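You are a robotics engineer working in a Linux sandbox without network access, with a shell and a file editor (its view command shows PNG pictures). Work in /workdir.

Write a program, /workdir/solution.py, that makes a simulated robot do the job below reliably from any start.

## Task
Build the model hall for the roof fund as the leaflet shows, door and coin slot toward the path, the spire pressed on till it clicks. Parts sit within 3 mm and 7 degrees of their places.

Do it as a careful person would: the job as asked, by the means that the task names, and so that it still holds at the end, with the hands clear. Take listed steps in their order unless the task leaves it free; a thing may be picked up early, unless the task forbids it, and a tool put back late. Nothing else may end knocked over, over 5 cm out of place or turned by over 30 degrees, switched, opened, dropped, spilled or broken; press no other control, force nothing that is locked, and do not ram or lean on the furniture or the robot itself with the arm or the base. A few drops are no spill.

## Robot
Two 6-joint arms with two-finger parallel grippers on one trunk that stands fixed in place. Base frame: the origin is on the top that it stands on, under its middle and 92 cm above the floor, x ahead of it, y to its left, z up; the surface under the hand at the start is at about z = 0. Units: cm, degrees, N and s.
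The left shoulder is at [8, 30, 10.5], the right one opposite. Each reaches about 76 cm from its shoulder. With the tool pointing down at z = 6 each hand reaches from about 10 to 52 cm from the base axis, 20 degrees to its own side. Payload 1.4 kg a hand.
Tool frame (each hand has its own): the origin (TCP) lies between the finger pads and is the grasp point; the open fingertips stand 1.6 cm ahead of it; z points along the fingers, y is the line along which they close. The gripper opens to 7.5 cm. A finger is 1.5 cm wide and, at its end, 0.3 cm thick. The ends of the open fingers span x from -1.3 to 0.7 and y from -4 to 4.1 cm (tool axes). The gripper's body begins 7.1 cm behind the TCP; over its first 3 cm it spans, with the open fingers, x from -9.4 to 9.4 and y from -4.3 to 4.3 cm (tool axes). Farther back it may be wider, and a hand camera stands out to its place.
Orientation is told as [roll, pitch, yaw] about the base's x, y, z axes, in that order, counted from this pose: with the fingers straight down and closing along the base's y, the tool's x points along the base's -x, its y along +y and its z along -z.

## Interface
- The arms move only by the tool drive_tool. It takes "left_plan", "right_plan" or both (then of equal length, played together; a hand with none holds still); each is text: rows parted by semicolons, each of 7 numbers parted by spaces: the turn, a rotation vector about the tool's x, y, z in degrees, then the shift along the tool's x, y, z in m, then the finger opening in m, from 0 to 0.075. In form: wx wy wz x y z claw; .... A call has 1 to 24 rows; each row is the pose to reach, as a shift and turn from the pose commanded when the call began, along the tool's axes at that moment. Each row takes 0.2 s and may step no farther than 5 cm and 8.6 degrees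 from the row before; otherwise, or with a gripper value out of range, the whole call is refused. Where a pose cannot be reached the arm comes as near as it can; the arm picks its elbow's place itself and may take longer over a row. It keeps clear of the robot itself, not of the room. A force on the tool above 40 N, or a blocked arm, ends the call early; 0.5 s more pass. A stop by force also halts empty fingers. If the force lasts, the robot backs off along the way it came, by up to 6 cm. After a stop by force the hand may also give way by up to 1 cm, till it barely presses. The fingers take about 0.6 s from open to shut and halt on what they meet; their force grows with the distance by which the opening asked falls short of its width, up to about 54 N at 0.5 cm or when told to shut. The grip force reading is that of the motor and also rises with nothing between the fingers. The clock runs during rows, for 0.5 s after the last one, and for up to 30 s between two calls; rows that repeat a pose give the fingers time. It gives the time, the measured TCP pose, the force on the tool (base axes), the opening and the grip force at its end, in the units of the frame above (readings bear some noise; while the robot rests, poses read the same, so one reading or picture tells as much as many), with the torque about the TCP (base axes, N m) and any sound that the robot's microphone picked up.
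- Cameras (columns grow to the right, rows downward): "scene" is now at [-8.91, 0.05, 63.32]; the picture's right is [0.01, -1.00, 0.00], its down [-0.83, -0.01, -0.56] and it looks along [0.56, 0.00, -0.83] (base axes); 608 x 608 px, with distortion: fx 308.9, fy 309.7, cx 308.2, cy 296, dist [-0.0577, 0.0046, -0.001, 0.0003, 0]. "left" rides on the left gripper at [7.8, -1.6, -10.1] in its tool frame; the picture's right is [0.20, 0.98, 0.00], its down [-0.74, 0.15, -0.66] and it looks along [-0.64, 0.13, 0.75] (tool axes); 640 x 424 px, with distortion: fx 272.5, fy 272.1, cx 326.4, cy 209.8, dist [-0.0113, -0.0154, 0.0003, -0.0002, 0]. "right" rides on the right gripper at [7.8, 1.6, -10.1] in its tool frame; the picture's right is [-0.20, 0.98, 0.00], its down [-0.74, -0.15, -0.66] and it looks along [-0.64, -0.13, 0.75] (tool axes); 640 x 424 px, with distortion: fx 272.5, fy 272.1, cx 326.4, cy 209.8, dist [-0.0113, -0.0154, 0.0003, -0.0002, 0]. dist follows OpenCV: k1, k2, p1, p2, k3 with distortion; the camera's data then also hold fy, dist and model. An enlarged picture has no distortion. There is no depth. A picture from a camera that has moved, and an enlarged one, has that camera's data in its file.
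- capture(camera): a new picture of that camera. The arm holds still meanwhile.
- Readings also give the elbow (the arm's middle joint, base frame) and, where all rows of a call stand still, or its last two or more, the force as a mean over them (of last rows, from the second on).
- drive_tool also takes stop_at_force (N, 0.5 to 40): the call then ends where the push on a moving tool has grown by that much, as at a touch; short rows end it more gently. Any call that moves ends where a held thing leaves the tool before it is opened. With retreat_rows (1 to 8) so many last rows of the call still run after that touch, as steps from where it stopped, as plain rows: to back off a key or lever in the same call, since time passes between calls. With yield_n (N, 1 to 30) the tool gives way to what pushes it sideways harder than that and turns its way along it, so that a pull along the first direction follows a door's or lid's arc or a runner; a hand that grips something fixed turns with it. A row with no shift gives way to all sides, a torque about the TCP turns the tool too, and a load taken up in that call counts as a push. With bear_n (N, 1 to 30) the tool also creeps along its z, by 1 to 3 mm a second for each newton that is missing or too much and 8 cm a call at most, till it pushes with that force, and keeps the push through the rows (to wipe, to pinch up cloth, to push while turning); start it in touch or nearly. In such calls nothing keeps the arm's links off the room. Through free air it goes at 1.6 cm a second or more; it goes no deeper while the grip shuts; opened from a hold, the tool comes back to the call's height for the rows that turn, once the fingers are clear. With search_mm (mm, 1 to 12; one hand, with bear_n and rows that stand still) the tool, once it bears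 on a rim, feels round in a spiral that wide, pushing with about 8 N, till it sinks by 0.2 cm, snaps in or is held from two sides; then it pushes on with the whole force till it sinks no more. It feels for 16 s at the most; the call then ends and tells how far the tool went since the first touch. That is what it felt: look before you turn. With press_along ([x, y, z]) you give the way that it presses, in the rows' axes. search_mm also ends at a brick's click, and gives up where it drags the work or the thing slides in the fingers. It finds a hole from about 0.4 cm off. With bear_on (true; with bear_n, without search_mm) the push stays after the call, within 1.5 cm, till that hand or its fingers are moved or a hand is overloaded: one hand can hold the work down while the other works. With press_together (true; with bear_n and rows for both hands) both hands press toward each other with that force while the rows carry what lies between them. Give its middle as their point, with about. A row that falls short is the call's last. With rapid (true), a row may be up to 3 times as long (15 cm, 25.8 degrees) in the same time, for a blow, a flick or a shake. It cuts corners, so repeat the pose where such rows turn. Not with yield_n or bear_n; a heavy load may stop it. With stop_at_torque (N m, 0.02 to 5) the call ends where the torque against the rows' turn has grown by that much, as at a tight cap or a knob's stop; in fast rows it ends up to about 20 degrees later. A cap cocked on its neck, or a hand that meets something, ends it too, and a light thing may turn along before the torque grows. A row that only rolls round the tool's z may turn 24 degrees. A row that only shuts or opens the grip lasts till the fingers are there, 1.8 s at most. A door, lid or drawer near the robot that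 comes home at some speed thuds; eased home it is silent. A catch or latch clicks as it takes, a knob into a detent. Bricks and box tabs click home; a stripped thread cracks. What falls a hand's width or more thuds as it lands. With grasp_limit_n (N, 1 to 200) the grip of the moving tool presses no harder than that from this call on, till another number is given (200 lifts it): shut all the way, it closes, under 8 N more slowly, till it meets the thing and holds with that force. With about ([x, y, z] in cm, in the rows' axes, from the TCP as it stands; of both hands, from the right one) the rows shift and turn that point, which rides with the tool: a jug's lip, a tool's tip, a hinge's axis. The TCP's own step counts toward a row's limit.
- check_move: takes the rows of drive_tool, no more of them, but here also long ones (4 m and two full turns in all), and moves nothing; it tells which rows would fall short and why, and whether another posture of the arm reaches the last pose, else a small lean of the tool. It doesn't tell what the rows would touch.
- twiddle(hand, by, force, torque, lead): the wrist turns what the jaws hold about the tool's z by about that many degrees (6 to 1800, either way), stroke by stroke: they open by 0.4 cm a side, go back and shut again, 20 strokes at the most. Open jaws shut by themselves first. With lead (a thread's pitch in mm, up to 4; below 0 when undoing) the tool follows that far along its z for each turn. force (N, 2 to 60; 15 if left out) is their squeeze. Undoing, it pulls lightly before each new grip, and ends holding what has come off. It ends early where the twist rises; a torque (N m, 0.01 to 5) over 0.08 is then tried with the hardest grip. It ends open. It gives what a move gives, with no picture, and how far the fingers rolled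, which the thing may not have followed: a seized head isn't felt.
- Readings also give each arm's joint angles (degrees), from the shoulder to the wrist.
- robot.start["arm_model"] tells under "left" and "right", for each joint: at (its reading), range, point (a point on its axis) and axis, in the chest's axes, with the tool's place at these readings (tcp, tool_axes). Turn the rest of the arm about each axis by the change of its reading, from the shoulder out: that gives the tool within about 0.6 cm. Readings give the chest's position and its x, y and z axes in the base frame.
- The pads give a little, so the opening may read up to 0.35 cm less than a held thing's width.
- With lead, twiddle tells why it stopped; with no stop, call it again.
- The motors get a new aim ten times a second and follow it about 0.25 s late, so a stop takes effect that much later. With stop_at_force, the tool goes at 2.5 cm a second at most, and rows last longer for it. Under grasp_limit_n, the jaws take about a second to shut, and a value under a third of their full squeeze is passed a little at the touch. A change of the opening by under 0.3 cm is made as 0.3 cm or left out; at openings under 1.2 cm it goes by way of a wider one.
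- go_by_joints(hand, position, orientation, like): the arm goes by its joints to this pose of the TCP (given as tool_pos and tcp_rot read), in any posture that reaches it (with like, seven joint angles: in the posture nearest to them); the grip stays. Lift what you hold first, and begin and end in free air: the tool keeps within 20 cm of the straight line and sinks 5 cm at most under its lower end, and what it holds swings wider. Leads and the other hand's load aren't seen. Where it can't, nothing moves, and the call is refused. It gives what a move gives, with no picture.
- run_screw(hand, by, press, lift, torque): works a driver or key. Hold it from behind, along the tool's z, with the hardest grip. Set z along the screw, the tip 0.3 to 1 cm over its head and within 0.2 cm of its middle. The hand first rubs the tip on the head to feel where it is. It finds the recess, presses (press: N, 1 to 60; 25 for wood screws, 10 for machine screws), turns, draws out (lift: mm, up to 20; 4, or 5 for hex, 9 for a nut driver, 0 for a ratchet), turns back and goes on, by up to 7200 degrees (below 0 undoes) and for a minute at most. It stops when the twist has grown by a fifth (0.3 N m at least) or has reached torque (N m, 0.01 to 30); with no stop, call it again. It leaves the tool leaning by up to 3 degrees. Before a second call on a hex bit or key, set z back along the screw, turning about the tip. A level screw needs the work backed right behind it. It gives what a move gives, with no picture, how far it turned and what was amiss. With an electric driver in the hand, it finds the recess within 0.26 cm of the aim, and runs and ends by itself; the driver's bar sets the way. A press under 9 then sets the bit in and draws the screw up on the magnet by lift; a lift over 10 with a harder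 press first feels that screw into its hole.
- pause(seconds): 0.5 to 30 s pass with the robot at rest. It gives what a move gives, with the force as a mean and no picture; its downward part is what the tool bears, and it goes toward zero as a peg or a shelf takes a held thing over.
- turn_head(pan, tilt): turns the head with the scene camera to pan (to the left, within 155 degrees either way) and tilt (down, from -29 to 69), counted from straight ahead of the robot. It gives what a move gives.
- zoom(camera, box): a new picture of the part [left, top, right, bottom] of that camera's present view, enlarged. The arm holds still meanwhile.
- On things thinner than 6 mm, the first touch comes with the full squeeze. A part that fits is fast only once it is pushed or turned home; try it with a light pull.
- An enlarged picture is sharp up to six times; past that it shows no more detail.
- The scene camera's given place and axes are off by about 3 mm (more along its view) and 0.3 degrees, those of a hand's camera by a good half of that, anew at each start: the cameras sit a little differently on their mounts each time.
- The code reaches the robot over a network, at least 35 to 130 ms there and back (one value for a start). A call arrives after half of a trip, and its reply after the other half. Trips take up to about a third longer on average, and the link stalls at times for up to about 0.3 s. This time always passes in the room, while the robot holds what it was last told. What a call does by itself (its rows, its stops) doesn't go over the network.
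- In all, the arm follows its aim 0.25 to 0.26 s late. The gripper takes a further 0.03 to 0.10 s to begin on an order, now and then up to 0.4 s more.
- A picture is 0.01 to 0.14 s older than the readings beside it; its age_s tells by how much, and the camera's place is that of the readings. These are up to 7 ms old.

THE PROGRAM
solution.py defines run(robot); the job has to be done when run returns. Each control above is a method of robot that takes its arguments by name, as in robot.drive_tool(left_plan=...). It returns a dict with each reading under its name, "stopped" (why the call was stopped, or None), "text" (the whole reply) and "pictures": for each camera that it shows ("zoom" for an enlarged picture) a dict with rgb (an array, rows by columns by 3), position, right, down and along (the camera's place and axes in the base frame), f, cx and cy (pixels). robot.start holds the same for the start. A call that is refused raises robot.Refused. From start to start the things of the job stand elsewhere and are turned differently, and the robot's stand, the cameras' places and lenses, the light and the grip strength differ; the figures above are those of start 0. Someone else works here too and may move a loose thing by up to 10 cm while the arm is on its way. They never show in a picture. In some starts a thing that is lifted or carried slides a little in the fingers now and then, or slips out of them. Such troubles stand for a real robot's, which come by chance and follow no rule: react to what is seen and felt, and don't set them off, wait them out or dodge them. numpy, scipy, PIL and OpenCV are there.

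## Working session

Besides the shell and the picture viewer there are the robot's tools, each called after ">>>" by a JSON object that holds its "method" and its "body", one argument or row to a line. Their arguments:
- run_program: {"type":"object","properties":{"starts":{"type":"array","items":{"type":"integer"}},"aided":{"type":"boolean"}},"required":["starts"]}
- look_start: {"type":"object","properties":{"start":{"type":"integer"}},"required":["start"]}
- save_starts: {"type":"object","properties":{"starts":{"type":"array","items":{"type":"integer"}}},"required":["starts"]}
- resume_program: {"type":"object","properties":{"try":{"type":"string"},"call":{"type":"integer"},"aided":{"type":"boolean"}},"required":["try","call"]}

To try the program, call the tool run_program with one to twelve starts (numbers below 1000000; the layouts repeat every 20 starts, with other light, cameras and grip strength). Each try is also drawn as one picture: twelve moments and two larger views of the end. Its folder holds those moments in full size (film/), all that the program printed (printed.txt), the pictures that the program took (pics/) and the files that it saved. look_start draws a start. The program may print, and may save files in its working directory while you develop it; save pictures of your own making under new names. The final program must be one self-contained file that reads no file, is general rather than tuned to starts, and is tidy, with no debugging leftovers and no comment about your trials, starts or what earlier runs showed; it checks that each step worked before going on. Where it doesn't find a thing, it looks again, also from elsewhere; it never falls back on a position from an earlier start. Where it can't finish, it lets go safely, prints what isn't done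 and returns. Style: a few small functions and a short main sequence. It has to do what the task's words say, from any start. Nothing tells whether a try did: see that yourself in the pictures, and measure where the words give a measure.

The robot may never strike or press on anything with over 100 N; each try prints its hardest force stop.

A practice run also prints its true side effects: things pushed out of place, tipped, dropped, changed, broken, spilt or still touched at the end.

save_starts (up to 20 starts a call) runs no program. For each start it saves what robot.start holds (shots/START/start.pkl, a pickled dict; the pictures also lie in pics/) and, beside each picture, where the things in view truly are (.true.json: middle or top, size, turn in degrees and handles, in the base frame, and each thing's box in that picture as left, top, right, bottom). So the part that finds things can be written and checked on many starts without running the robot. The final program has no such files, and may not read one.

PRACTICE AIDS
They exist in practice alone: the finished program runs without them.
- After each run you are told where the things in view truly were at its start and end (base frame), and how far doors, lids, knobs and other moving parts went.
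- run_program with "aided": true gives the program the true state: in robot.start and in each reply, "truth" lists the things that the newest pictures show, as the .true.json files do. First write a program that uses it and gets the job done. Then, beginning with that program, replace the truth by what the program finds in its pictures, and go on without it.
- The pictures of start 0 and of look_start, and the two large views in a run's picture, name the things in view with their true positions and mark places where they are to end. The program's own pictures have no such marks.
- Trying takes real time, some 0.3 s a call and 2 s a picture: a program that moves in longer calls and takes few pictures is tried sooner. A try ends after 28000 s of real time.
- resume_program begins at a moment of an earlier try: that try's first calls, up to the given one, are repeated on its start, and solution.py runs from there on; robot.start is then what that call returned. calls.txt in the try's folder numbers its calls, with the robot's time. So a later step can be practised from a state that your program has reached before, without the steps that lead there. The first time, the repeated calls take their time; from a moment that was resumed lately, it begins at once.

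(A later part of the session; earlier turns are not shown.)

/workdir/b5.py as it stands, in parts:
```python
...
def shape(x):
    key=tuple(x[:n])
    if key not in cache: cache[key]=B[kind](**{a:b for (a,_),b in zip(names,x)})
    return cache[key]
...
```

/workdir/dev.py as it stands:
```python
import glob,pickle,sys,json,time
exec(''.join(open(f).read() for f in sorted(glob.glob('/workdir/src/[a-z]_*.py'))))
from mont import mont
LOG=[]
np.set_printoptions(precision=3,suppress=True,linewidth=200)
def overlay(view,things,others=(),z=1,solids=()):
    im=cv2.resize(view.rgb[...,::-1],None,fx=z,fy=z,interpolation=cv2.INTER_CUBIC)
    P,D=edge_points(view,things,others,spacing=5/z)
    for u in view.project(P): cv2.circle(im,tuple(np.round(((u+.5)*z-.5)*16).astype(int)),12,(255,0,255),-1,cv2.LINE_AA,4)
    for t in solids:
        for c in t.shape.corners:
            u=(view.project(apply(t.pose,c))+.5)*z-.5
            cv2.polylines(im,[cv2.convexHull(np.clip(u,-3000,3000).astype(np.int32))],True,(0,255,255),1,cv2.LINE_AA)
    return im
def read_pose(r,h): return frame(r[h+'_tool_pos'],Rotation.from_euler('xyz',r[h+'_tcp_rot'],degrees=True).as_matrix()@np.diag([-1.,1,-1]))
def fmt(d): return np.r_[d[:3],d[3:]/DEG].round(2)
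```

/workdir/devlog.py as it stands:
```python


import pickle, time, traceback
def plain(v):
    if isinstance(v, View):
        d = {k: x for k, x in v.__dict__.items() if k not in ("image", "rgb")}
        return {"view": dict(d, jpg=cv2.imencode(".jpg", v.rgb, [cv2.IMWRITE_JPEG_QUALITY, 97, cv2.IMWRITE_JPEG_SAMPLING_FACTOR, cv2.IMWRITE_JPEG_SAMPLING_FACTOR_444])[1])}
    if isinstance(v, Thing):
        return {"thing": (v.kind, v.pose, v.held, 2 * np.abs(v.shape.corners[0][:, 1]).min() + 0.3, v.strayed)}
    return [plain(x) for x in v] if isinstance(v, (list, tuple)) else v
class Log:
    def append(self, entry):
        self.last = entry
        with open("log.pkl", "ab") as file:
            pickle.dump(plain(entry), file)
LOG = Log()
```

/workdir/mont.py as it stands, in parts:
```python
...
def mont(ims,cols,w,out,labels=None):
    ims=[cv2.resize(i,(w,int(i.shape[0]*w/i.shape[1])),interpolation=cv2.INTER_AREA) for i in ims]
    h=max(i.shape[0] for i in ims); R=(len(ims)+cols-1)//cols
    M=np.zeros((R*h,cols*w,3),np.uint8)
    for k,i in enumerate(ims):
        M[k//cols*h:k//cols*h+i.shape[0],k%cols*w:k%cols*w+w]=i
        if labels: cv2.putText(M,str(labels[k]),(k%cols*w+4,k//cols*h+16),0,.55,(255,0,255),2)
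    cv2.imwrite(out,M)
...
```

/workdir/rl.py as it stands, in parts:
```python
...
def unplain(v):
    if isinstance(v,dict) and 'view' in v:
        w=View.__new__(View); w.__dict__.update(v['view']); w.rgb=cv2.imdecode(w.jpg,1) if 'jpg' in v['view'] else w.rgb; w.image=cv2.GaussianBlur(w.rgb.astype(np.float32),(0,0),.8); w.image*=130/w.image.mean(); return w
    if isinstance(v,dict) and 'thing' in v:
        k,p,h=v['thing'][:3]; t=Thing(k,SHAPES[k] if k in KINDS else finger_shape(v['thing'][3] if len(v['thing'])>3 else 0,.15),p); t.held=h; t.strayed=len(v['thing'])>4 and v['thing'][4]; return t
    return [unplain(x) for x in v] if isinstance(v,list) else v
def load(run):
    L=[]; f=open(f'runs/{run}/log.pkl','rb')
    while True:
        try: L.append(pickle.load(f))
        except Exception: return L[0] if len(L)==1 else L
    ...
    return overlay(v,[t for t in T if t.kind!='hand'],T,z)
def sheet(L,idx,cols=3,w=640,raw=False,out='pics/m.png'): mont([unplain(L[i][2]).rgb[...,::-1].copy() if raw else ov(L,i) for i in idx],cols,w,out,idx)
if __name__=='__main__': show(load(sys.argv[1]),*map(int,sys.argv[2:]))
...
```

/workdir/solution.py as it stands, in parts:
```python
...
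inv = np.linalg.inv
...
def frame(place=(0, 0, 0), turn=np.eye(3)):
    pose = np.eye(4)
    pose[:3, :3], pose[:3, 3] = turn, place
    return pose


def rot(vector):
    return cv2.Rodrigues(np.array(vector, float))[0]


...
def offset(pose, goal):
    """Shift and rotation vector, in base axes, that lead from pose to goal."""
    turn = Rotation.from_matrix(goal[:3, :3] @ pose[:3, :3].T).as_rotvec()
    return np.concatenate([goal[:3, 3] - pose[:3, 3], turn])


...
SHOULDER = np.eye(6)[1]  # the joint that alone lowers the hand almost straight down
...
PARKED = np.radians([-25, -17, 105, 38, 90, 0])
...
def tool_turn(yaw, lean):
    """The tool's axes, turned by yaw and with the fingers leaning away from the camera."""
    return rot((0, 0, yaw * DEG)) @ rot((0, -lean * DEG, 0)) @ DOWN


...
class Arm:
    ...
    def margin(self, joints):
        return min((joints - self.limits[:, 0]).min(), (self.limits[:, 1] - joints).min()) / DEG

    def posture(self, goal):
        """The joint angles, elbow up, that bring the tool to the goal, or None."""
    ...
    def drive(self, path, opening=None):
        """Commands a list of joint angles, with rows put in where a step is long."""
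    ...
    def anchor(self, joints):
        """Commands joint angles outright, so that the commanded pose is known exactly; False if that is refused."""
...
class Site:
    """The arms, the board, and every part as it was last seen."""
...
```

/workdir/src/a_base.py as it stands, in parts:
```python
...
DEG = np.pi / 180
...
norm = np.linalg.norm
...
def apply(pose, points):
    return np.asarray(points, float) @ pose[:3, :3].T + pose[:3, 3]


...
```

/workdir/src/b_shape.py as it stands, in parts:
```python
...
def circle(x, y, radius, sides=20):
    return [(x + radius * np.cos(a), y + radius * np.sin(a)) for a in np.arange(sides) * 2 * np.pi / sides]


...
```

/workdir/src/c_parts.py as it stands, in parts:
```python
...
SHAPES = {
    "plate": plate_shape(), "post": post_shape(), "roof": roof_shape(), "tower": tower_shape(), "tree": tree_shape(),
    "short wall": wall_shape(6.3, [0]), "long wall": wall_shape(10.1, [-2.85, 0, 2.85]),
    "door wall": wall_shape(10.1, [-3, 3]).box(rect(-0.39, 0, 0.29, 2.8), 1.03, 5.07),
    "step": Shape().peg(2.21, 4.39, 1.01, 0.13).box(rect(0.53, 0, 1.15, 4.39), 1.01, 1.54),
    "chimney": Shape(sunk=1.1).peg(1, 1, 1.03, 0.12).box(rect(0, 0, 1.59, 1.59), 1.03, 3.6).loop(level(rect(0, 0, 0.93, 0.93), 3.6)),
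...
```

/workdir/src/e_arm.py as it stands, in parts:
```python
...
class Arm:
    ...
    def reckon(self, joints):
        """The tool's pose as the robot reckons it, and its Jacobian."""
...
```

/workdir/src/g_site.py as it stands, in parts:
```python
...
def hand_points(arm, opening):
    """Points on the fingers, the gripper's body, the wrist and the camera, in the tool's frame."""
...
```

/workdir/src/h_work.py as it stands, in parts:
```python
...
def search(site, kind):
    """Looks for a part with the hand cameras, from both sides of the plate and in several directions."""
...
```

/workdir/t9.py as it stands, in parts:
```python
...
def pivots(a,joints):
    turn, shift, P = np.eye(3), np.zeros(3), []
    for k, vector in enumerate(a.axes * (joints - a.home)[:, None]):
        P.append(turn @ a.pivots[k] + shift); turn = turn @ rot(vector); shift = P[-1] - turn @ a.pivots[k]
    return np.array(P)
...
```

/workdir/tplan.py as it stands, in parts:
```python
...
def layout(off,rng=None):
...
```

View /workdir/runs/018_start0/film.png

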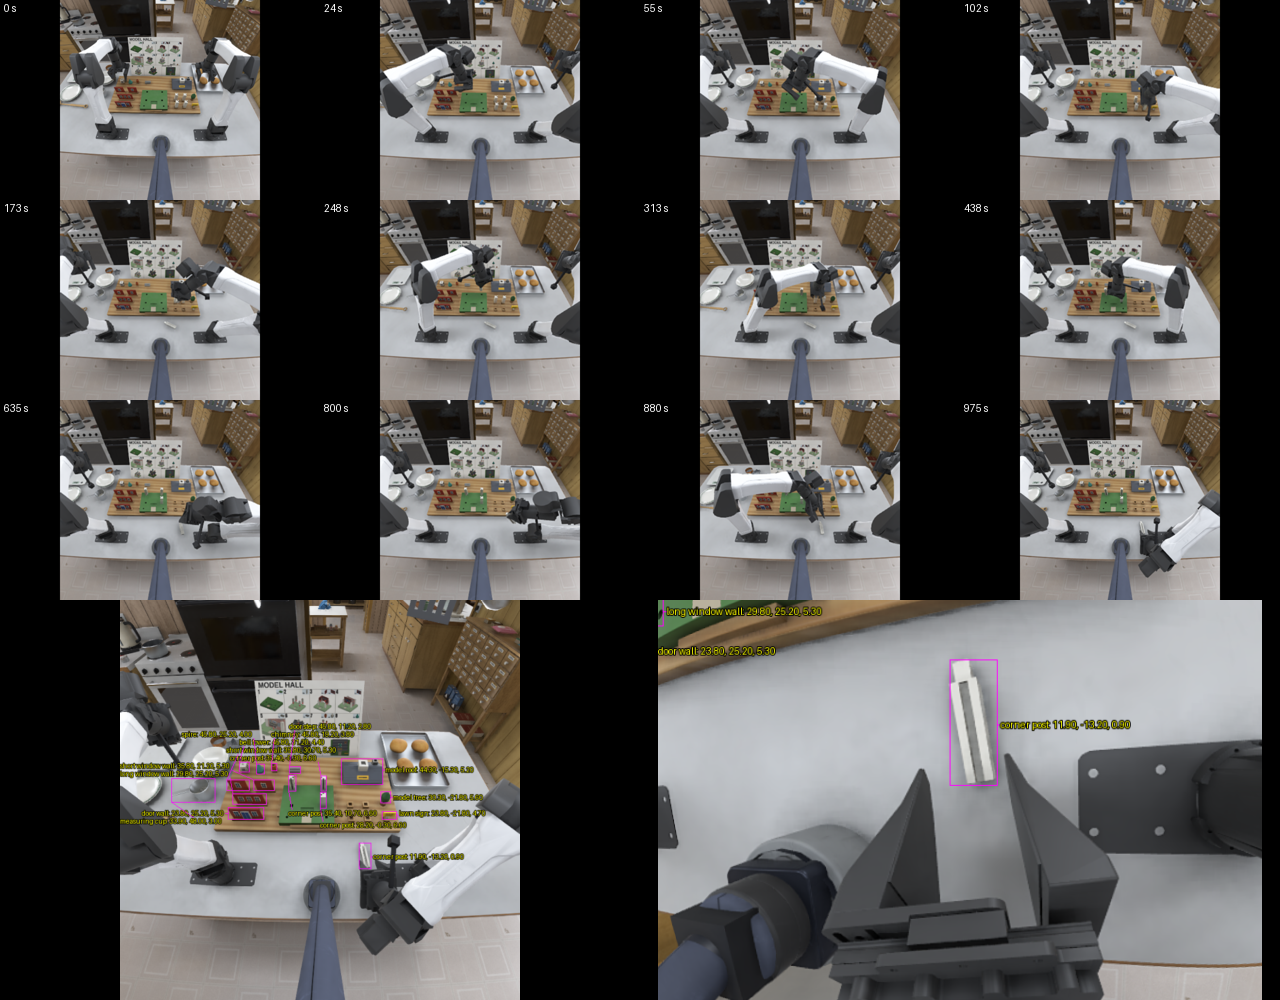

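```bash
cd /workdir; export OMP_NUM_THREADS=1 OPENBLAS_NUM_THREADS=1; cat > an21.py <<'EOF'
from rl import *
from tplan import layout
S=layout(np.zeros(2))
import re
seen=[]
for s in range(12):
    L=load(f'018_start{s}')
    for i,e in enumerate(L):
        if e[0]=='drive' and ('out of reach' in e[7]):
            arm=S.arms[e[1]=='right']
            row=int(re.search(r'row (\d+)',e[7]).group(1))
            q=e[2][row-1]
            if any(norm(q-o)<3*DEG for o in seen): continue
            seen.append(q)
            P=arm.reckon(q)[0]; pts=hand_points(arm,e[4]); W=apply(P,pts)
            d=norm(W[:,:2],axis=1); k=d.argmin(); d2=norm(W[:,:2]-arm.other.pivots[0,:2],axis=1); k2=d2.argmin()
            print(s,i,e[1][0],'other' if 'other arm' in e[7] else 'body ','mast %.1f'%d[k],pts[k].round(1),W[k].round(1),'| tcp %.1f wrist %.1f'%(norm(P[:2,3]),norm(apply(P,(-3.5,0,-13))[:2])),'| base %.1f'%d2[k2],pts[k2].round(1))
EOF
python3 an21.py
```

```text
0 493 r body  mast 12.0 [-9.3  5.5 -6.8] [  5.7 -10.5  23.3] | tcp 18.4 wrist 21.6 | base 40.5 [-9.3  5.5 -6.8]
0 522 l body  mast 7.6 [  0.2  -5.5 -10. ] [ 2.4 -7.2  9.7] | tcp 16.2 wrist 13.0 | base 11.5 [-3.   5.5 -6.8]
0 565 r body  mast 14.5 [-9.3  5.5 -6.8] [  9.4 -11.   25.3] | tcp 20.2 wrist 23.4 | base 41.2 [-9.3  5.5 -6.8]
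0 574 r body  mast 15.0 [-9.3  5.5 -6.8] [  8.4 -12.4  27.2] | tcp 20.5 wrist 24.4 | base 42.5 [-9.3  5.5 -6.8]
0 583 r body  mast 14.8 [-9.3  5.5 -6.8] [  8.3 -12.2  27.3] | tcp 20.5 wrist 24.3 | base 42.3 [-9.3  5.5 -6.8]
0 672 r body  mast 9.9 [-7.7 -5.5 -6.8] [ 0.1 -9.9  4.8] | tcp 18.0 wrist 15.8 | base 39.6 [ 1.8 -5.5 -6.8]
1 342 r body  mast 11.9 [-9.3  5.5 -6.8] [  6.5 -10.   22.4] | tcp 19.7 wrist 21.4 | base 40.0 [-9.3  5.5 -6.8]
1 359 r body  mast 11.3 [-3.  -5.5 -6.8] [  1.4 -11.2  10. ] | tcp 16.9 wrist 18.0 | base 40.7 [ 1.8 -5.5 -6.8]
1 403 l body  mast 11.1 [ -7.7  -5.5 -10. ] [  1.8 -11.    9.9] | tcp 20.6 wrist 16.5 | base 8.3 [-9.3  5.5 -6.8]
1 467 r body  mast 14.1 [-9.3  5.5 -6.8] [  8.4 -11.3  24.3] | tcp 20.0 wrist 23.2 | base 41.4 [-9.3  5.5 -6.8]
1 480 r body  mast 11.6 [-4.5 -5.5 -6.8] [  1.3 -11.5   9.6] | tcp 17.4 wrist 18.3 | base 40.7 [ 1.8 -5.5 -6.8]
2 447 l other mast 12.8 [ -3.5  -4.5 -20. ] [  3.5 -12.3  19.1] | tcp 25.4 wrist 18.7 | base 8.2 [ -9.3   5.5 -10. ]
2 486 l other mast 13.6 [ -3.5  -4.5 -20. ] [  5.4 -12.5  20.5] | tcp 25.7 wrist 19.6 | base 7.4 [ -9.3   5.5 -10. ]
2 508 l other mast 14.2 [ -3.5  -4.5 -20. ] [  6.5 -12.6  20.4] | tcp 25.7 wrist 20.0 | base 7.5 [ -9.3   5.5 -10. ]
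2 525 l other mast 13.4 [ -3.5  -4.5 -20. ] [  4.7 -12.5  19.5] | tcp 25.7 wrist 19.2 | base 8.1 [ -9.3   5.5 -10. ]
3 550 l body  mast 14.6 [-9.3 -5.5 -6.8] [ 8.2 12.  24.3] | tcp 20.5 wrist 23.6 | base 42.1 [-9.3 -5.5 -6.8]
3 570 r body  mast 9.7 [ -9.3   5.5 -10. ] [-0.1  9.7  9. ] | tcp 20.4 wrist 15.5 | base 9.0 [-3.  -5.5 -6.8]
3 589 l body  mast 8.9 [-9.3  5.5 -6.8] [0.6 8.9 5.8] | tcp 18.7 wrist 14.7 | base 38.9 [-3.   5.5 -6.8]
3 608 l body  mast 9.1 [ -9.3   5.5 -10. ] [-0.5  9.   8.9] | tcp 19.1 wrist 14.9 | base 38.9 [-3.   5.5 -6.8]
4 389 l body  mast 10.2 [-6.   4.9 -4.3] [2.9 9.8 9.3] | tcp 15.8 wrist 17.7 | base 37.5 [0.6 3.1 1.7]
11 153 r body  mast 8.9 [-9.3  5.5 -6.8] [ 1.3  8.8 13.9] | tcp 16.4 wrist 17.6 | base 8.9 [ 0.2 -5.5 -6.8]
11 341 r body  mast 11.4 [ -4.5   5.5 -10. ] [ 3.1 10.9 14.2] | tcp 17.3 wrist 16.9 | base 8.1 [-4.5 -5.5 -6.8]
```

```bash
cd /workdir; export OMP_NUM_THREADS=1 OPENBLAS_NUM_THREADS=1; cat > exp9.py <<'EOF'


def run(robot):
    site = Site(robot)
    for arm in site.arms:
        for joints in (arm.joints - SHOULDER * 20 * DEG, PARKED):
            if not arm.anchor(joints):
                arm.drive([joints])
    rng = np.random.default_rng(int(abs(np.array(robot.start["left_tool_pos"])).sum() * 1000))
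    n = 0
    while n < 500:
        arm = site.arms[rng.integers(2)]
        place = np.array([rng.uniform(3, 26), rng.uniform(-24, 24), rng.uniform(1, 20)])
        heading = np.arctan2(*(place - arm.pivots[0])[1::-1]) / DEG
        goal = frame(place, rot(rng.normal(0, 15 * DEG, 3) * (1, 1, 0)) @ tool_turn(heading + rng.uniform(-115, 115), rng.uniform(-30, 55)))
        q = arm.posture(goal)
        if q is None or arm.margin(q) < 3: continue
        n += 1
        safe = np.radians([np.clip(q[0] / DEG, 0, 50), -5, 75, 60, 90, q[5] / DEG])
        path = np.r_[np.linspace(PARKED, safe, 7)[1:], np.linspace(safe, q, 19)[1:]]
        back = inv(arm.reckon(arm.command)[0])
        steps = [offset(np.eye(4), back @ arm.reckon(j)[0]) for j in path]
        plan = ";".join(" ".join(f"{v:.6f}" for v in np.r_[s[3:] / DEG, s[:3] / 100, 0.075]) for s in steps)
        try:
            text = robot.check_move(**{f"{arm.side}_plan": plan})["text"]
        except robot.Refused as e:
            text = "REFUSED " + str(e)
        LOG.append(("probe", arm.side, path, text))
EOF
cat src/[a-z]_*.py devlog.py exp9.py > solution.py
```

```text
(no output)
```

>>> {"method": "run_program", "body": {
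  "starts": [0,2]
}}

```text
start 0: the program ran to its end; ended at 27 s after 504 calls; force stops 0; side effects: none; picture: runs/019_start0/film.png
truly, at the start (base frame, cm): corner post middle [23.8, -9.8, 6.0], turned -90.0 degrees; corner post middle [23.8, -15.3, 6.0], turned -90.0 degrees; corner post middle [29.3, -9.8, 6.0], turned -90.0 degrees; corner post middle [29.3, -15.3, 6.0], turned -90.0 degrees; door wall middle [23.8, 25.2, 5.3], turned -90.0 degrees; long window wall middle [29.8, 25.2, 5.3], turned -90.0 degrees; short window wall middle [35.8, 21.2, 5.3], turned -90.0 degrees; short window wall middle [35.8, 30.7, 5.3], turned -90.0 degrees; model roof middle [44.3, -15.3, 5.2], turned -90.0 degrees; bell tower middle [45.8, 31.2, 4.4], turned -90.0 degrees; chimney middle [45.8, 19.2, 3.8], turned -90.0 degrees; door step middle [45.8, 11.2, 2.8], turned -90.0 degrees; lawn sign middle [23.8, -21.8, 4.7], turned -90.0 degrees; model tree middle [30.3, -21.8, 5.6], turned -90.0 degrees; spire middle [45.8, 25.2, 4.0], turned -90.0 degrees; dinner bun middle [49.0, -34.5, 2.2]
truly, at the end (base frame, cm): corner post middle [23.8, -9.8, 6.0], turned -90.0 degrees; corner post middle [23.8, -15.3, 6.0], turned -90.0 degrees; corner post middle [29.3, -9.8, 6.0], turned -90.0 degrees; corner post middle [29.3, -15.3, 6.0], turned -90.0 degrees; door wall middle [23.8, 25.2, 5.3], turned -90.0 degrees; long window wall middle [29.8, 25.2, 5.3], turned -90.0 degrees; short window wall middle [35.8, 21.2, 5.3], turned -90.0 degrees; short window wall middle [35.8, 30.7, 5.3], turned -90.0 degrees; model roof middle [44.3, -15.3, 5.2], turned -90.0 degrees; bell tower middle [45.8, 31.2, 4.4], turned -90.0 degrees; chimney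 middle [45.8, 19.2, 3.8], turned -90.0 degrees; door step middle [45.8, 11.2, 2.8], turned -90.0 degrees; lawn sign middle [23.8, -21.8, 4.7], turned -90.0 degrees; model tree middle [30.3, -21.8, 5.6], turned -90.0 degrees; spire middle [45.8, 25.2, 4.0], turned -90.0 degrees; measuring cup middle [33.9, 48.0, 3.0], turned 110.0 degrees

start 2: the program ran to its end; ended at 55 s after 504 calls; force stops 0; side effects: none; picture: runs/019_start2/film.png
truly, at the start (base frame, cm): corner post middle [23.8, -9.8, 6.0], turned -90.0 degrees; corner post middle [23.8, -15.3, 6.0], turned -90.0 degrees; corner post middle [29.3, -9.8, 6.0], turned -90.0 degrees; corner post middle [29.3, -15.3, 6.0], turned -90.0 degrees; door wall middle [23.8, 25.2, 5.3], turned -90.0 degrees; long window wall middle [29.8, 25.2, 5.3], turned -90.0 degrees; short window wall middle [35.8, 21.2, 5.3], turned -90.0 degrees; short window wall middle [35.8, 30.7, 5.3], turned -90.0 degrees; model roof middle [44.3, -15.3, 5.2], turned -90.0 degrees; bell tower middle [45.8, 31.2, 4.4], turned -90.0 degrees; chimney middle [45.8, 19.2, 3.8], turned -90.0 degrees; door step middle [45.8, 11.2, 2.8], turned -90.0 degrees; lawn sign middle [23.8, -21.8, 4.7], turned -90.0 degrees; model tree middle [30.3, -21.8, 5.6], turned -90.0 degrees; spire middle [45.8, 25.2, 4.0], turned -90.0 degrees; dinner bun middle [49.0, -34.5, 2.2]
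truly, at the end (base frame, cm): corner post middle [23.8, -9.8, 6.0], turned -90.0 degrees; corner post middle [23.8, -15.3, 6.0], turned -90.0 degrees; corner post middle [29.3, -9.8, 6.0], turned -90.0 degrees; corner post middle [29.3, -15.3, 6.0], turned -90.0 degrees; door wall middle [23.8, 25.2, 5.3], turned -90.0 degrees; long window wall middle [29.8, 25.2, 5.3], turned -90.0 degrees; short window wall middle [35.8, 21.2, 5.3], turned -90.0 degrees; short window wall middle [35.8, 30.7, 5.3], turned -90.0 degrees; model roof middle [44.3, -15.3, 5.2], turned -90.0 degrees; bell tower middle [45.8, 31.2, 4.4], turned -90.0 degrees; chimney middle [45.8, 19.2, 3.8], turned -90.0 degrees; door step middle [45.8, 11.2, 2.8], turned -90.0 degrees; lawn sign middle [23.8, -21.8, 4.7], turned -90.0 degrees; model tree middle [30.3, -21.8, 5.6], turned -90.0 degrees; spire middle [45.8, 25.2, 4.0], turned -90.0 degrees; measuring cup middle [33.9, 48.0, 3.0], turned 110.0 degrees
```

```bash
cd /workdir; export OMP_NUM_THREADS=1 OPENBLAS_NUM_THREADS=1; cat > an22.py <<'EOF'
from rl import *
from tplan import layout
import re, collections
S=layout(np.zeros(2))
L=[e for s in (0,2) for e in load(f'019_start{s}') if e[0]=='probe']
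for e in L[:8]: print(e[1],(e[2][-1]/DEG).round(),e[3][:420].replace('\n',' | '))
print(collections.Counter(tuple(sorted(set(re.findall(r'would meet ([a-z\' ]+)',e[3])))) for e in L))
EOF
python3 an22.py
```

```text
right [ 59.  18. 109.  66. 101.  50.] every row is in reach
right [ 73. -52. 125.  85.  81. -55.] every row is in reach
right [ 71.  22.  93.  78. 102. -50.] every row is in reach
left [ 74.  10. 133. -34.  93.   8.] every row is in reach
left [ 93. -13. 136.  46. 123. -76.] every row is in reach
right [ 75.   5.  94.  62.  97. -73.] every row is in reach
right [ 21.  19. 122.  66.  65.  42.] every row is in reach
left [ 68.  29.  74.  41.  53. -28.] every row is in reach
Counter({(): 802, ("the robot's body",): 171, ('the other arm',): 27})
```

```bash
cd /workdir; export OMP_NUM_THREADS=1 OPENBLAS_NUM_THREADS=1; cat > an22.py <<'EOF'
from rl import *
from tplan import layout
import re, collections
import matplotlib; matplotlib.use('Agg')
EOF
python3 an22.py 2>&1 | tail -1; cat > an22.py <<'EOF'
from rl import *
from tplan import layout
import re, collections
S=layout(np.zeros(2))
L=[e for s in (0,2) for e in load(f'019_start{s}') if e[0]=='probe']
print([e[3] for e in L if 'meet' in e[3]][:2])
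X=[]
for e in L:
    arm=S.arms[e[1]=='right']; pts=hand_points(arm,7.5)
    m=re.search(r'rows? (\d+)',e[3]) if 'every row' not in e[3] else None
    bad=int(m.group(1))-1 if m else 99
    why='ok' if not m else 'other' if 'other arm' in e[3] else 'body' if 'body' in e[3] else 'reach'
    for k in range(12,24):
        if k>bad: break
        q=e[2][k]; P=arm.reckon(q)[0]; W=apply(P,pts)
        X.append((why if k==bad else 'ok',e[1],q,P,norm(W[:,:2],axis=1).min(),norm(W[:,:2]-arm.pivots[0,:2],axis=1).min(),norm(W[:,:2]-arm.other.pivots[0,:2],axis=1).min()))
pickle.dump(X,open('pics/probe.pkl','wb'))
F=np.array([x[4:] for x in X]); y=np.array([x[0] for x in X]); print(collections.Counter(y))
pc=lambda v:np.percentile(v,[0,5,25,50,75,95,100]).round(1) if len(v) else None
print('other',pc(F[y=='other',2]),'ok',pc(F[y=='ok',2]))
far=F[:,1]>13; print('body mast',pc(F[(y=='body')&far,0]),'ok',pc(F[(y=='ok'),0]))
far=F[:,0]>13; print('body own',pc(F[(y=='body')&far,1]),'ok',pc(F[(y=='ok'),1]))
for name,col,rng in (('mast',0,range(4,16)),('own',1,range(2,14)),('other',2,range(4,14))):
    print(name,[(t,int(((y!='ok')&(y!='reach')&(F[:,col]//1==t)).sum()),int(((y=='ok')&(F[:,col]//1==t)).sum())) for t in rng])
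EOF
python3 an22.py
```

```text
ModuleNotFoundError: No module named 'matplotlib'
["left hand would fall short: row 23, 24 (row 23: the arm would meet the robot's body; short by 1.3 cm and 2.0 degrees; no clear posture reaches the last pose from here)", "left hand would fall short: row 24 (row 24: the arm would meet the robot's body; short by 0.5 cm and 1.0 degrees; no clear posture reaches the last pose from here; it does with the tool turned by [-1.0, 13.0, -7.0] degrees about the base axes)"]
Counter({np.str_('ok'): 11026, np.str_('body'): 171, np.str_('reach'): 59, np.str_('other'): 27})
other [ 2.   3.1  5.1  5.9  7.3  9.7 13.1] ok [ 3.8 13.6 21.4 26.8 33.3 44.3 57.6]
body mast [ 0.1  0.1  0.5  1.   2.9  9.3 16.9] ok [ 0.   3.6  9.1 13.2 17.3 24.8 36.4]
body own [ 0.7  0.8  2.2  4.5  6.3  7.5 40.5] ok [ 0.1  8.5 16.6 22.6 28.1 34.8 44.4]
mast [(4, 5, 304), (5, 4, 351), (6, 5, 447), (7, 10, 469), (8, 10, 493), (9, 9, 586), (10, 4, 641), (11, 11, 681), (12, 7, 735), (13, 2, 689), (14, 5, 779), (15, 7, 630)]
own [(2, 4, 27), (3, 7, 43), (4, 10, 68), (5, 7, 81), (6, 9, 99), (7, 6, 115), (8, 5, 151), (9, 4, 176), (10, 0, 204), (11, 3, 234), (12, 2, 274), (13, 2, 304)]
other [(4, 4, 0), (5, 9, 11), (6, 8, 19), (7, 4, 37), (8, 2, 45), (9, 6, 54), (10, 1, 74), (11, 3, 100), (12, 5, 129), (13, 1, 151)]
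```

```bash
cd /workdir; export OMP_NUM_THREADS=1 OPENBLAS_NUM_THREADS=1; cat > an23.py <<'EOF'
from rl import *
from tplan import layout
S=layout(np.zeros(2)); X=pickle.load(open('pics/probe.pkl','rb'))
pts={a.side:hand_points(a,7.5) for a in S.arms}
W=np.vstack([apply(x[3],pts[x[1]])*(1,1 if x[1]=='left' else -1,1) for x in X if x[0]=='ok'])
ims=[]
for z0,z1 in ((-5,2),(2,6),(6,10),(10,15),(15,20),(20,27),(27,35),(35,60)):
    im=np.zeros((300,640,3),np.uint8); w=W[(W[:,2]>z0)&(W[:,2]<z1)]
    u=(320-w[:,1]*7).astype(int); v=(190-w[:,0]*7).astype(int); ok=(u>=0)&(u<640)&(v>=0)&(v<300); im[v[ok],u[ok]]=200
    for y,x in ((0,0),(30,6),(-30,6)): cv2.circle(im,(320-y*7,190-x*7),35,(0,0,255),1)
    cv2.putText(im,f'z {z0}..{z1}',(5,290),0,.6,(0,255,0)); ims.append(im)
mont(ims,2,640,'pics/m.png',range(8))
EOF
python3 an23.py
```

```text
(no output)
```

View /workdir/pics/m.png

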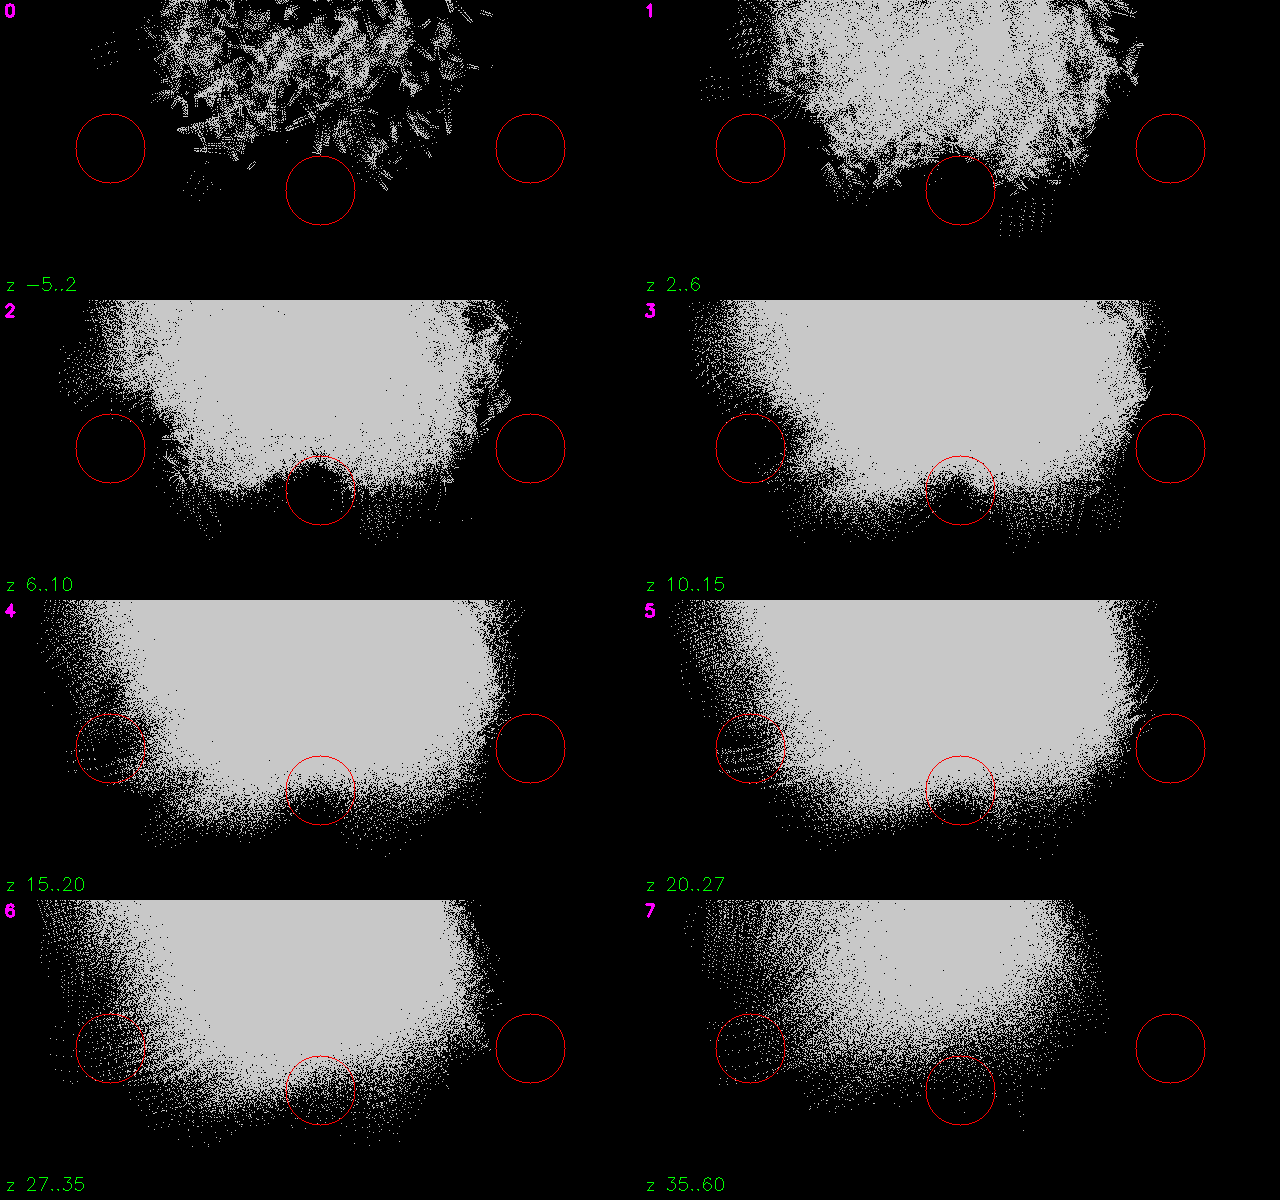

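```bash
cd /workdir; export OMP_NUM_THREADS=1 OPENBLAS_NUM_THREADS=1; cat > an24.py <<'EOF'
from rl import *
from tplan import layout
S=layout(np.zeros(2)); X=pickle.load(open('pics/probe.pkl','rb'))
for x in X:
    if x[0] in('body','other') and x[4]>5 and x[5]>8:
        a=S.arms[x[1]=='right']; C=(x[3]@a.mount)[:3,3]
        print(x[0],x[1][0],(x[2]/DEG).round().astype(int),'tcp',x[3][:3,3].round().astype(int),'cam',C.round().astype(int),'mast %.0f own %.0f other %.0f'%x[4:],'camown %.1f'%norm(C[:2]-a.pivots[0,:2]))
EOF
python3 an24.py
```

```text
body r [ 79  44  66  83  80 -70] tcp [14  7  3] cam [22  4 13] mast 9 own 34 other 12 camown 37.3
other r [ 73  43  49  73  64 -85] tcp [18 19 12] cam [27 12 17] mast 17 own 41 other 10 camown 47.4
body r [ 86  26  94  33 101  39] tcp [ 9 15  4] cam [1 7 9] mast 5 own 35 other 9 camown 37.8
body l [ 86  39  66  79  85 -67] tcp [ 12 -10   6] cam [18 -6 15] mast 9 own 35 other 10 camown 38.1
other l [ 87  35  43  66 101  -3] tcp [ 12 -20  21] cam [ 8 -9 24] mast 10 own 37 other 6 camown 38.8
other r [ 94  24  78  36 115  26] tcp [ 8 21 15] cam [ 0 11 16] mast 7 own 37 other 6 camown 41.0
other l [ 89  49  55  72 145  84] tcp [ 18 -18   7] cam [  6 -19   7] mast 14 own 42 other 7 camown 48.8
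other l [79 39 74 33 90 42] tcp [ 13 -24   6] cam [  5 -16  11] mast 14 own 42 other 5 camown 45.8
body l [ 98 -29 151  46 107  48] tcp [ 6 15  1] cam [-3 21  8] mast 8 own 8 other 36 camown 12.2
body l [ 89  -8 145  44 134  45] tcp [16 14  1] cam [ 4 18  4] mast 7 own 10 other 34 camown 12.0
body l [ 79  38  80  35  63 -62] tcp [ 12 -22   3] cam [ 20 -13   6] mast 17 own 41 other 6 camown 45.2
other l [ 91  24  72  62 102 -79] tcp [ 12 -16  16] cam [18 -9 25] mast 7 own 35 other 9 camown 40.9
body l [ 77  23  86  62  50 -78] tcp [  8 -11  10] cam [19 -5 13] mast 7 own 33 other 13 camown 37.1
other r [ 92  51  59  74 117 -40] tcp [14 13  4] cam [14  6 15] mast 11 own 35 other 6 camown 37.2
body r [ 97  50  56  82 117  65] tcp [ 5 12  3] cam [-7 10  9] mast 8 own 37 other 7 camown 42.0
other l [ 89  49  57  66 133  53] tcp [ 16 -17   4] cam [  4 -14   6] mast 12 own 41 other 7 camown 43.7
other r [ 79  56  34  74 120  85] tcp [21 23  8] cam [ 9 25 13] mast 19 own 45 other 4 camown 54.7
body r [107  34  82  52 142  53] tcp [ 4 14  7] cam [-7  7  6] mast 6 own 36 other 11 camown 39.6
other l [ 86  32  50  71 111  51] tcp [ 12 -18  19] cam [  2 -12  24] mast 9 own 37 other 9 camown 42.3
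body l [ 90  32  79  45  80 -38] tcp [  6 -18   6] cam [11 -8 11] mast 10 own 36 other 5 camown 38.2
other r [ 82  38  65  62  77 -77] tcp [13 19  8] cam [22 12 15] mast 14 own 40 other 6 camown 44.7
other r [89 35 49 75 94 35] tcp [ 6 16 17] cam [-1  8 24] mast 5 own 36 other 6 camown 38.2
body r [ 98  42  64  67 130  78] tcp [ 7 17  7] cam [-6 15  9] mast 10 own 40 other 6 camown 46.9
body l [ 91 -12 137  66 101 -36] tcp [11 18  5] cam [13 23 16] mast 9 own 9 other 36 camown 10.1
body l [ 60   0 131  75  88  78] tcp [ 8 16  4] cam [ 4  9 13] mast 8 own 10 other 37 camown 21.3
body r [ 63   3 132  68  80  23] tcp [  7 -17   4] cam [  4 -18  16] mast 12 own 9 other 36 camown 12.5
other r [92 38 67 54 99 -4] tcp [ 8 18  6] cam [ 5  7 13] mast 6 own 35 other 6 camown 36.6
other l [ 92  17  89  12 119   9] tcp [ 11 -23  20] cam [  5 -13  17] mast 7 own 36 other 4 camown 43.0
other l [ 85  34  54  56 109  20] tcp [ 15 -21  17] cam [  7 -12  20] mast 12 own 39 other 5 camown 42.0
other r [ 92  47  56  78 118 -64] tcp [16 15  9] cam [17 10 21] mast 12 own 39 other 6 camown 41.3
body l [ 64   6  97  74  59 -94] tcp [15  0 13] cam [25  6 17] mast 10 own 25 other 24 camown 31.0
body l [ 76   2  97  67  77 -84] tcp [14 -3 15] cam [22  3 22] mast 5 own 25 other 21 camown 31.3
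other r [ 85  35  49  64  98 -21] tcp [14 20 19] cam [13  7 23] mast 12 own 36 other 7 camown 37.9
other r [ 87  35  51  63 101 -22] tcp [13 19 18] cam [12  7 22] mast 11 own 36 other 6 camown 37.8
other l [81 43 49 59 97 35] tcp [ 13 -23  12] cam [  6 -15  17] mast 14 own 42 other 6 camown 45.0
other r [ 86  40  61  51 100  25] tcp [11 22  8] cam [ 4 12 13] mast 11 own 40 other 3 camown 42.3
body l [ 98  42  66  69 126 114] tcp [  6 -18   5] cam [ -6 -21  10] mast 10 own 39 other 7 camown 51.9
other r [ 70  29  67  63  65 -93] tcp [20 17 15] cam [30 10 19] mast 15 own 37 other 13 camown 46.4
body l [ 74  -6 115  63  86 -88] tcp [17  5 10] cam [24  9 19] mast 8 own 20 other 27 camown 27.1
other r [78 39 72 51 77 97] tcp [ 9 22  7] cam [ 3 22 19] mast 16 own 41 other 5 camown 51.9
other r [87 45 45 69 99 23] tcp [ 9 20 11] cam [ 3 11 17] mast 9 own 39 other 2 camown 40.9
body r [ 67  -3 108  58  61 -94] tcp [15  2 13] cam [25 -5 18] mast 8 own 23 other 24 camown 31.6
other l [ 72  47  48  75  50 -82] tcp [ 14 -19  10] cam [ 25 -13  12] mast 17 own 42 other 10 camown 46.7
other r [ 84  41  61  53 102   9] tcp [14 20  8] cam [ 8 10 13] mast 11 own 38 other 4 camown 40.0
body r [ 67  15  96  65  55 -89] tcp [14  5 10] cam [25 -2 13] mast 8 own 29 other 20 camown 34.1
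other l [82 42 60 64 91 88] tcp [  9 -21   7] cam [  1 -21  17] mast 15 own 42 other 5 camown 50.8
body r [ 77 -24 142  64  97 -79] tcp [ 15 -18   5] cam [ 21 -22  16] mast 12 own 9 other 38 camown 16.7
body r [ 52 -20 150  54  70  65] tcp [  6 -15   3] cam [  2 -13  15] mast 11 own 8 other 39 camown 17.5
```

```bash
cd /workdir; export OMP_NUM_THREADS=1 OPENBLAS_NUM_THREADS=1; cat > ev.py <<'EOF'
from rl import *
def events(run,a=0,b=None):
    L=load(run); print('=====',run)
    for i,e in list(enumerate(L))[a:b]:
        k=e[0]
        if k=='plan':
            kind,side,g,w,P=e[2]; print(i,' plan %.1f'%e[1],kind,side[0],'w',w,'->',apply(P,SHAPES[kind].middle).round().astype(int),'up',P[2,:3].round().astype(int),'yaw %.0f'%(np.arctan2(P[1,0],P[0,0])/DEG))
        elif k=='lying':
            P=e[3][0]['thing'][1]; print(i,'lying',e[1],apply(P,SHAPES[e[1]].middle).round(1),'up',P[2,:3].round(2),'%.2f'%e[4])
        elif k=='trouble': print(i,'   T',e[1][-110:])
        elif k.startswith('strayed'): print(i,'   ',k)
if __name__=='__main__':
    for r in sys.argv[2:]: events(sys.argv[1]+'_start'+r)
EOF
python3 ev.py 018 4 6 9 11
```

```text
===== 018_start4
72  plan 3.3 sign r w 0.8 -> [24  4  5] up [0 0 1] yaw -0
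93    T held: PRACTICE DROP of the sign
95    T PRACTICE DROP of the sign
103 lying sign [ 18.5 -22.7   0.3] up [-1.   -0.01 -0.02] 0.84
105  plan 31.1 sign r w 4.0 -> [12 -8  0] up [-1  0  0] yaw -174
153  plan 32.4 sign l w 4.0 -> [12 10  0] up [-1  0  0] yaw -174
211  plan 31.8 sign l w 4.0 -> [12 10  0] up [-1  0  0] yaw -174
249  plan 31.8 sign l w 4.0 -> [12 10  0] up [-1  0  0] yaw -174
301  plan 31.8 sign l w 4.0 -> [12 10  0] up [-1  0  0] yaw -174
339  plan 31.8 sign l w 4.0 -> [12 10  0] up [-1  0  0] yaw -174
377    T the sign did not get to its place
384 lying sign [12.2 10.5  0.3] up [-1.    0.02 -0.  ] 0.84
386  plan 19.7 sign l w 4.0 -> [24  4  5] up [0 0 1] yaw -90
390    T the arm fell short of its way
398 lying sign [12.2 10.5  0.3] up [-1.    0.02 -0.  ] 0.84
400  plan 20.8 sign l w 4.0 -> [24  4  5] up [0 0 1] yaw -90
404    T the arm fell short of its way
412 lying sign [12.2 10.5  0.3] up [-1.    0.02 -0.  ] 0.84
414  plan 21.8 sign l w 4.0 -> [24  4  5] up [0 0 1] yaw -90
418    T the arm fell short of its way
426 lying sign [12.2 10.5  0.3] up [-1.    0.02 -0.  ] 0.84
428  plan 22.8 sign l w 4.0 -> [24  4  5] up [0 0 1] yaw -90
432    T the arm fell short of its way
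436  plan 2.8 tree r w 3.0 -> [24 17  6] up [0 0 1] yaw 60
459    T held: PRACTICE DROP of the tree
461    T PRACTICE DROP of the tree
469 lying tree [ 16.1 -24.6   1.3] up [ 0.95 -0.    0.3 ] 0.73
470 lying sign [12.2 10.5  0.3] up [-1.    0.02 -0.  ] 0.84
472    T no way was found to bring the tree to its place
476 lying tree [ 16.1 -24.6   1.3] up [0.95 0.   0.3 ] 0.73
477 lying sign [12.2 10.5  0.3] up [-1.    0.02 -0.  ] 0.84
479    T no way was found to bring the tree to its place
483 lying tree [ 16.1 -24.6   1.3] up [ 0.95 -0.    0.3 ] 0.73
484 lying sign [12.2 10.5  0.3] up [-1.    0.02 -0.  ] 0.84
486    T no way was found to bring the tree to its place
490 lying tree [ 16.1 -24.6   1.3] up [ 0.95 -0.    0.3 ] 0.73
491 lying sign [12.2 10.5  0.3] up [-1.    0.02 -0.  ] 0.84
493    T no way was found to bring the tree to its place
497 lying tree [ 16.1 -24.6   1.3] up [0.95 0.   0.3 ] 0.73
498 lying sign [12.2 10.5  0.3] up [-1.    0.02 -0.  ] 0.84
500    T no way was found to bring the tree to its place
504 lying tree [ 16.1 -24.6   1.3] up [ 0.96 -0.    0.29] 0.74
505 lying sign [12.2 10.5  0.3] up [-1.    0.02 -0.  ] 0.84
===== 018_start6
77  plan 3.2 sign r w 0.8 -> [24 -2  5] up [0 0 1] yaw 0
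104    T held: PRACTICE DROP of the sign
106    T PRACTICE DROP of the sign
114 lying sign [ 17.2 -14.9   0.4] up [-1.   -0.01  0.01] 0.85
116    T no way was found to bring the sign to its place
119 lying sign [ 17.2 -14.9   0.4] up [-1.   -0.01  0.01] 0.85
121    T no way was found to bring the sign to its place
124 lying sign [ 17.2 -14.9   0.4] up [-1.   -0.01  0.01] 0.86
126    T no way was found to bring the sign to its place
129 lying sign [ 17.2 -14.9   0.4] up [-1.   -0.01  0.01] 0.86
131    T no way was found to bring the sign to its place
134 lying sign [ 17.2 -14.9   0.4] up [-1.   -0.01  0.01] 0.86
136    T no way was found to bring the sign to its place
138  plan 2.3 tree r w 3.0 -> [24 11  6] up [0 0 1] yaw 60
158    T held: PRACTICE DROP of the tree
160    T PRACTICE DROP of the tree
168 lying tree [ 36.9 -23.9   4.6] up [ 0.73 -0.    0.68] 0.62
169 lying sign [ 17.2 -14.9   0.4] up [-1.   -0.01  0.01] 0.86
171  plan 3.4 tree r w 3.0 -> [24 11  6] up [0 0 1] yaw -150
176     strayed tree
183     strayed tree
189    T the tree is not where it was
197 lying tree [ 36.9 -23.9   4.6] up [ 0.73 -0.    0.68] 0.61
198 lying sign [ 17.2 -14.9   0.4] up [-1.   -0.01  0.01] 0.86
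200  plan 3.5 tree r w 3.0 -> [24 11  6] up [0 0 1] yaw -180
213    T the tree is not where it was
221 lying tree [ 36.9 -23.9   4.6] up [0.73 0.   0.68] 0.61
222 lying sign [ 17.2 -14.9   0.4] up [-1.   -0.01  0.01] 0.86
224  plan 3.7 tree r w 3.0 -> [24 11  6] up [0 0 1] yaw -150
237    T the tree is not where it was
245 lying tree [ 36.9 -23.9   4.6] up [ 0.73 -0.    0.68] 0.62
246 lying sign [ 17.2 -14.9   0.4] up [-1.   -0.01  0.01] 0.86
248  plan 4.0 tree r w 3.0 -> [24 11  6] up [0 0 1] yaw 150
261    T the tree is not where it was
270 lying tree [ 36.9 -23.9   4.6] up [ 0.73 -0.    0.68] 0.61
271 lying sign [ 17.2 -14.9   0.4] up [-1.   -0.01  0.01] 0.86
273  plan 4.2 tree r w 3.0 -> [24 11  6] up [0 0 1] yaw -150
278     strayed tree
283    T the tree is not where it was
292 lying tree [ 36.9 -23.9   4.6] up [0.73 0.   0.68] 0.62
293 lying sign [ 17.2 -14.9   0.4] up [-1.   -0.01  0.01] 0.86
===== 018_start9
57  plan 2.6 post l w 1.8 -> [30  5  7] up [0 0 1] yaw -180
84    T held: PRACTICE DROP of the post
86    T PRACTICE DROP of the post
94 lying post [11.8 -0.6  1.7] up [-0.94 -0.33  0.  ] 0.77
96  plan 3.5 post l w 1.8 -> [30  5  7] up [0 0 1] yaw -180
166  plan 2.5 post l w 1.8 -> [30 16  7] up [0 0 1] yaw -90
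173    T the post is not where it was
182 lying post [11.8 -0.6  1.7] up [-0.94 -0.33  0.  ] 0.77
184  plan 3.1 post l w 1.8 -> [30 16  7] up [0 0 1] yaw -90
192    T the post is not where it was
201 lying post [11.7 -0.6  1.5] up [-1.  0.  0.] 0.82
203  plan 3.4 post l w 1.8 -> [30 16  7] up [0 0 1] yaw -90
270  plan 2.3 post r w 1.8 -> [23  5  7] up [0 0 1] yaw 90
354  plan 19.6 post r w 1.8 -> [ 7 12  1] up [-1  0  0] yaw 40
361    T the post is not where it was
369 lying post [11.8 -0.6  1.7] up [-0.94 -0.33  0.  ] 0.76
371    T no way was found to bring the post to its place
374 lying post [11.8 -0.6  1.7] up [-0.94 -0.33  0.  ] 0.76
376    T no way was found to bring the post to its place
379 lying post [11.8 -0.6  1.7] up [-0.94 -0.33 -0.  ] 0.76
381    T no way was found to bring the post to its place
384 lying post [11.8 -0.6  1.7] up [-0.94 -0.33 -0.  ] 0.76
386    T no way was found to bring the post to its place
389 lying post [12.1  0.8  1.7] up [-0.95  0.3   0.  ] 0.72
391    T no way was found to bring the post to its place
===== 018_start11
67  plan 3.3 sign r w 0.8 -> [19  8  5] up [0 0 1] yaw -0
94    T held: PRACTICE DROP of the sign
96    T PRACTICE DROP of the sign
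104 lying sign [ 14.9 -14.3   2.5] up [-0.74  0.46 -0.49] 0.80
106  plan 34.9 sign r w 4.0 -> [ 7 15  0] up [-1  0  0] yaw -168
154    T held: the arm fell short of its way
173    T held: the arm fell short of its way
192    T held: the arm fell short of its way
221    T the sign was put back
229 lying sign [ 14.7 -14.2   2.4] up [-0.78  0.41 -0.47] 0.84
231    T no way was found to bring the sign to its place
234    T no way was found to bring the sign to its place
237    T no way was found to bring the sign to its place
240    T no way was found to bring the sign to its place
242  plan 2.1 tree l w 3.0 -> [19 22  6] up [0 0 1] yaw 60
277    T held: PRACTICE DROP of the tree
279    T PRACTICE DROP of the tree
287 lying tree [ 22.3 -12.3   3.4] up [ 1.   -0.   -0.01] 0.72
289  plan 19.3 tree r w 3.0 -> [ 7 15  1] up [1 0 0] yaw 12
342    T anchor refused
343    T held: the arm fell short of its way
346    T anchor refused
347    T held: the arm fell short of its way
350    T anchor refused
351    T held: the arm fell short of its way
354    T anchor refused
355    T held: the arm fell short of its way
358    T held: the arm fell short of its way
361    T held: the arm fell short of its way
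364    T anchor refused
365    T held: the arm fell short of its way
367    T the tree was put back
370    T anchor refused
372    T anchor refused
373    T the arm fell short of its way
376    T anchor refused
378    T anchor refused
379    T the arm fell short of its way
382    T anchor refused
384    T the arm fell short of its way
387    T anchor refused
389    T anchor refused
390    T the arm fell short of its way
393    T anchor refused
395    T anchor refused
398    T anchor refused
400    T anchor refused
```

```bash
cd /workdir; export OMP_NUM_THREADS=1 OPENBLAS_NUM_THREADS=1; cat > an25.py <<'EOF'
from rl import *
ims=[]
def add(run,idx):
    L=load(run)
    for i in idx:
        while L[i][0] not in('look','lying'): i-=1
        e=unplain(L[i]); v,T=e[2],e[3]
        ims.append(cv2.resize(overlay(v,[t for t in T if t.kind!='hand'],T,1),(640,424)) if e[0]=='look' else cv2.resize(overlay(v,T[:1],T,1),(424,424)))
        if ims[-1].shape[1]<640: ims[-1]=np.pad(ims[-1],((0,0),(0,216),(0,0)))
add('018_start9',[94,360]); add('018_start6',[168,188,114]); add('018_start11',[104])
mont(ims,2,640,'pics/m.png',range(6))
EOF
python3 an25.py
```

```text
(no output)
```

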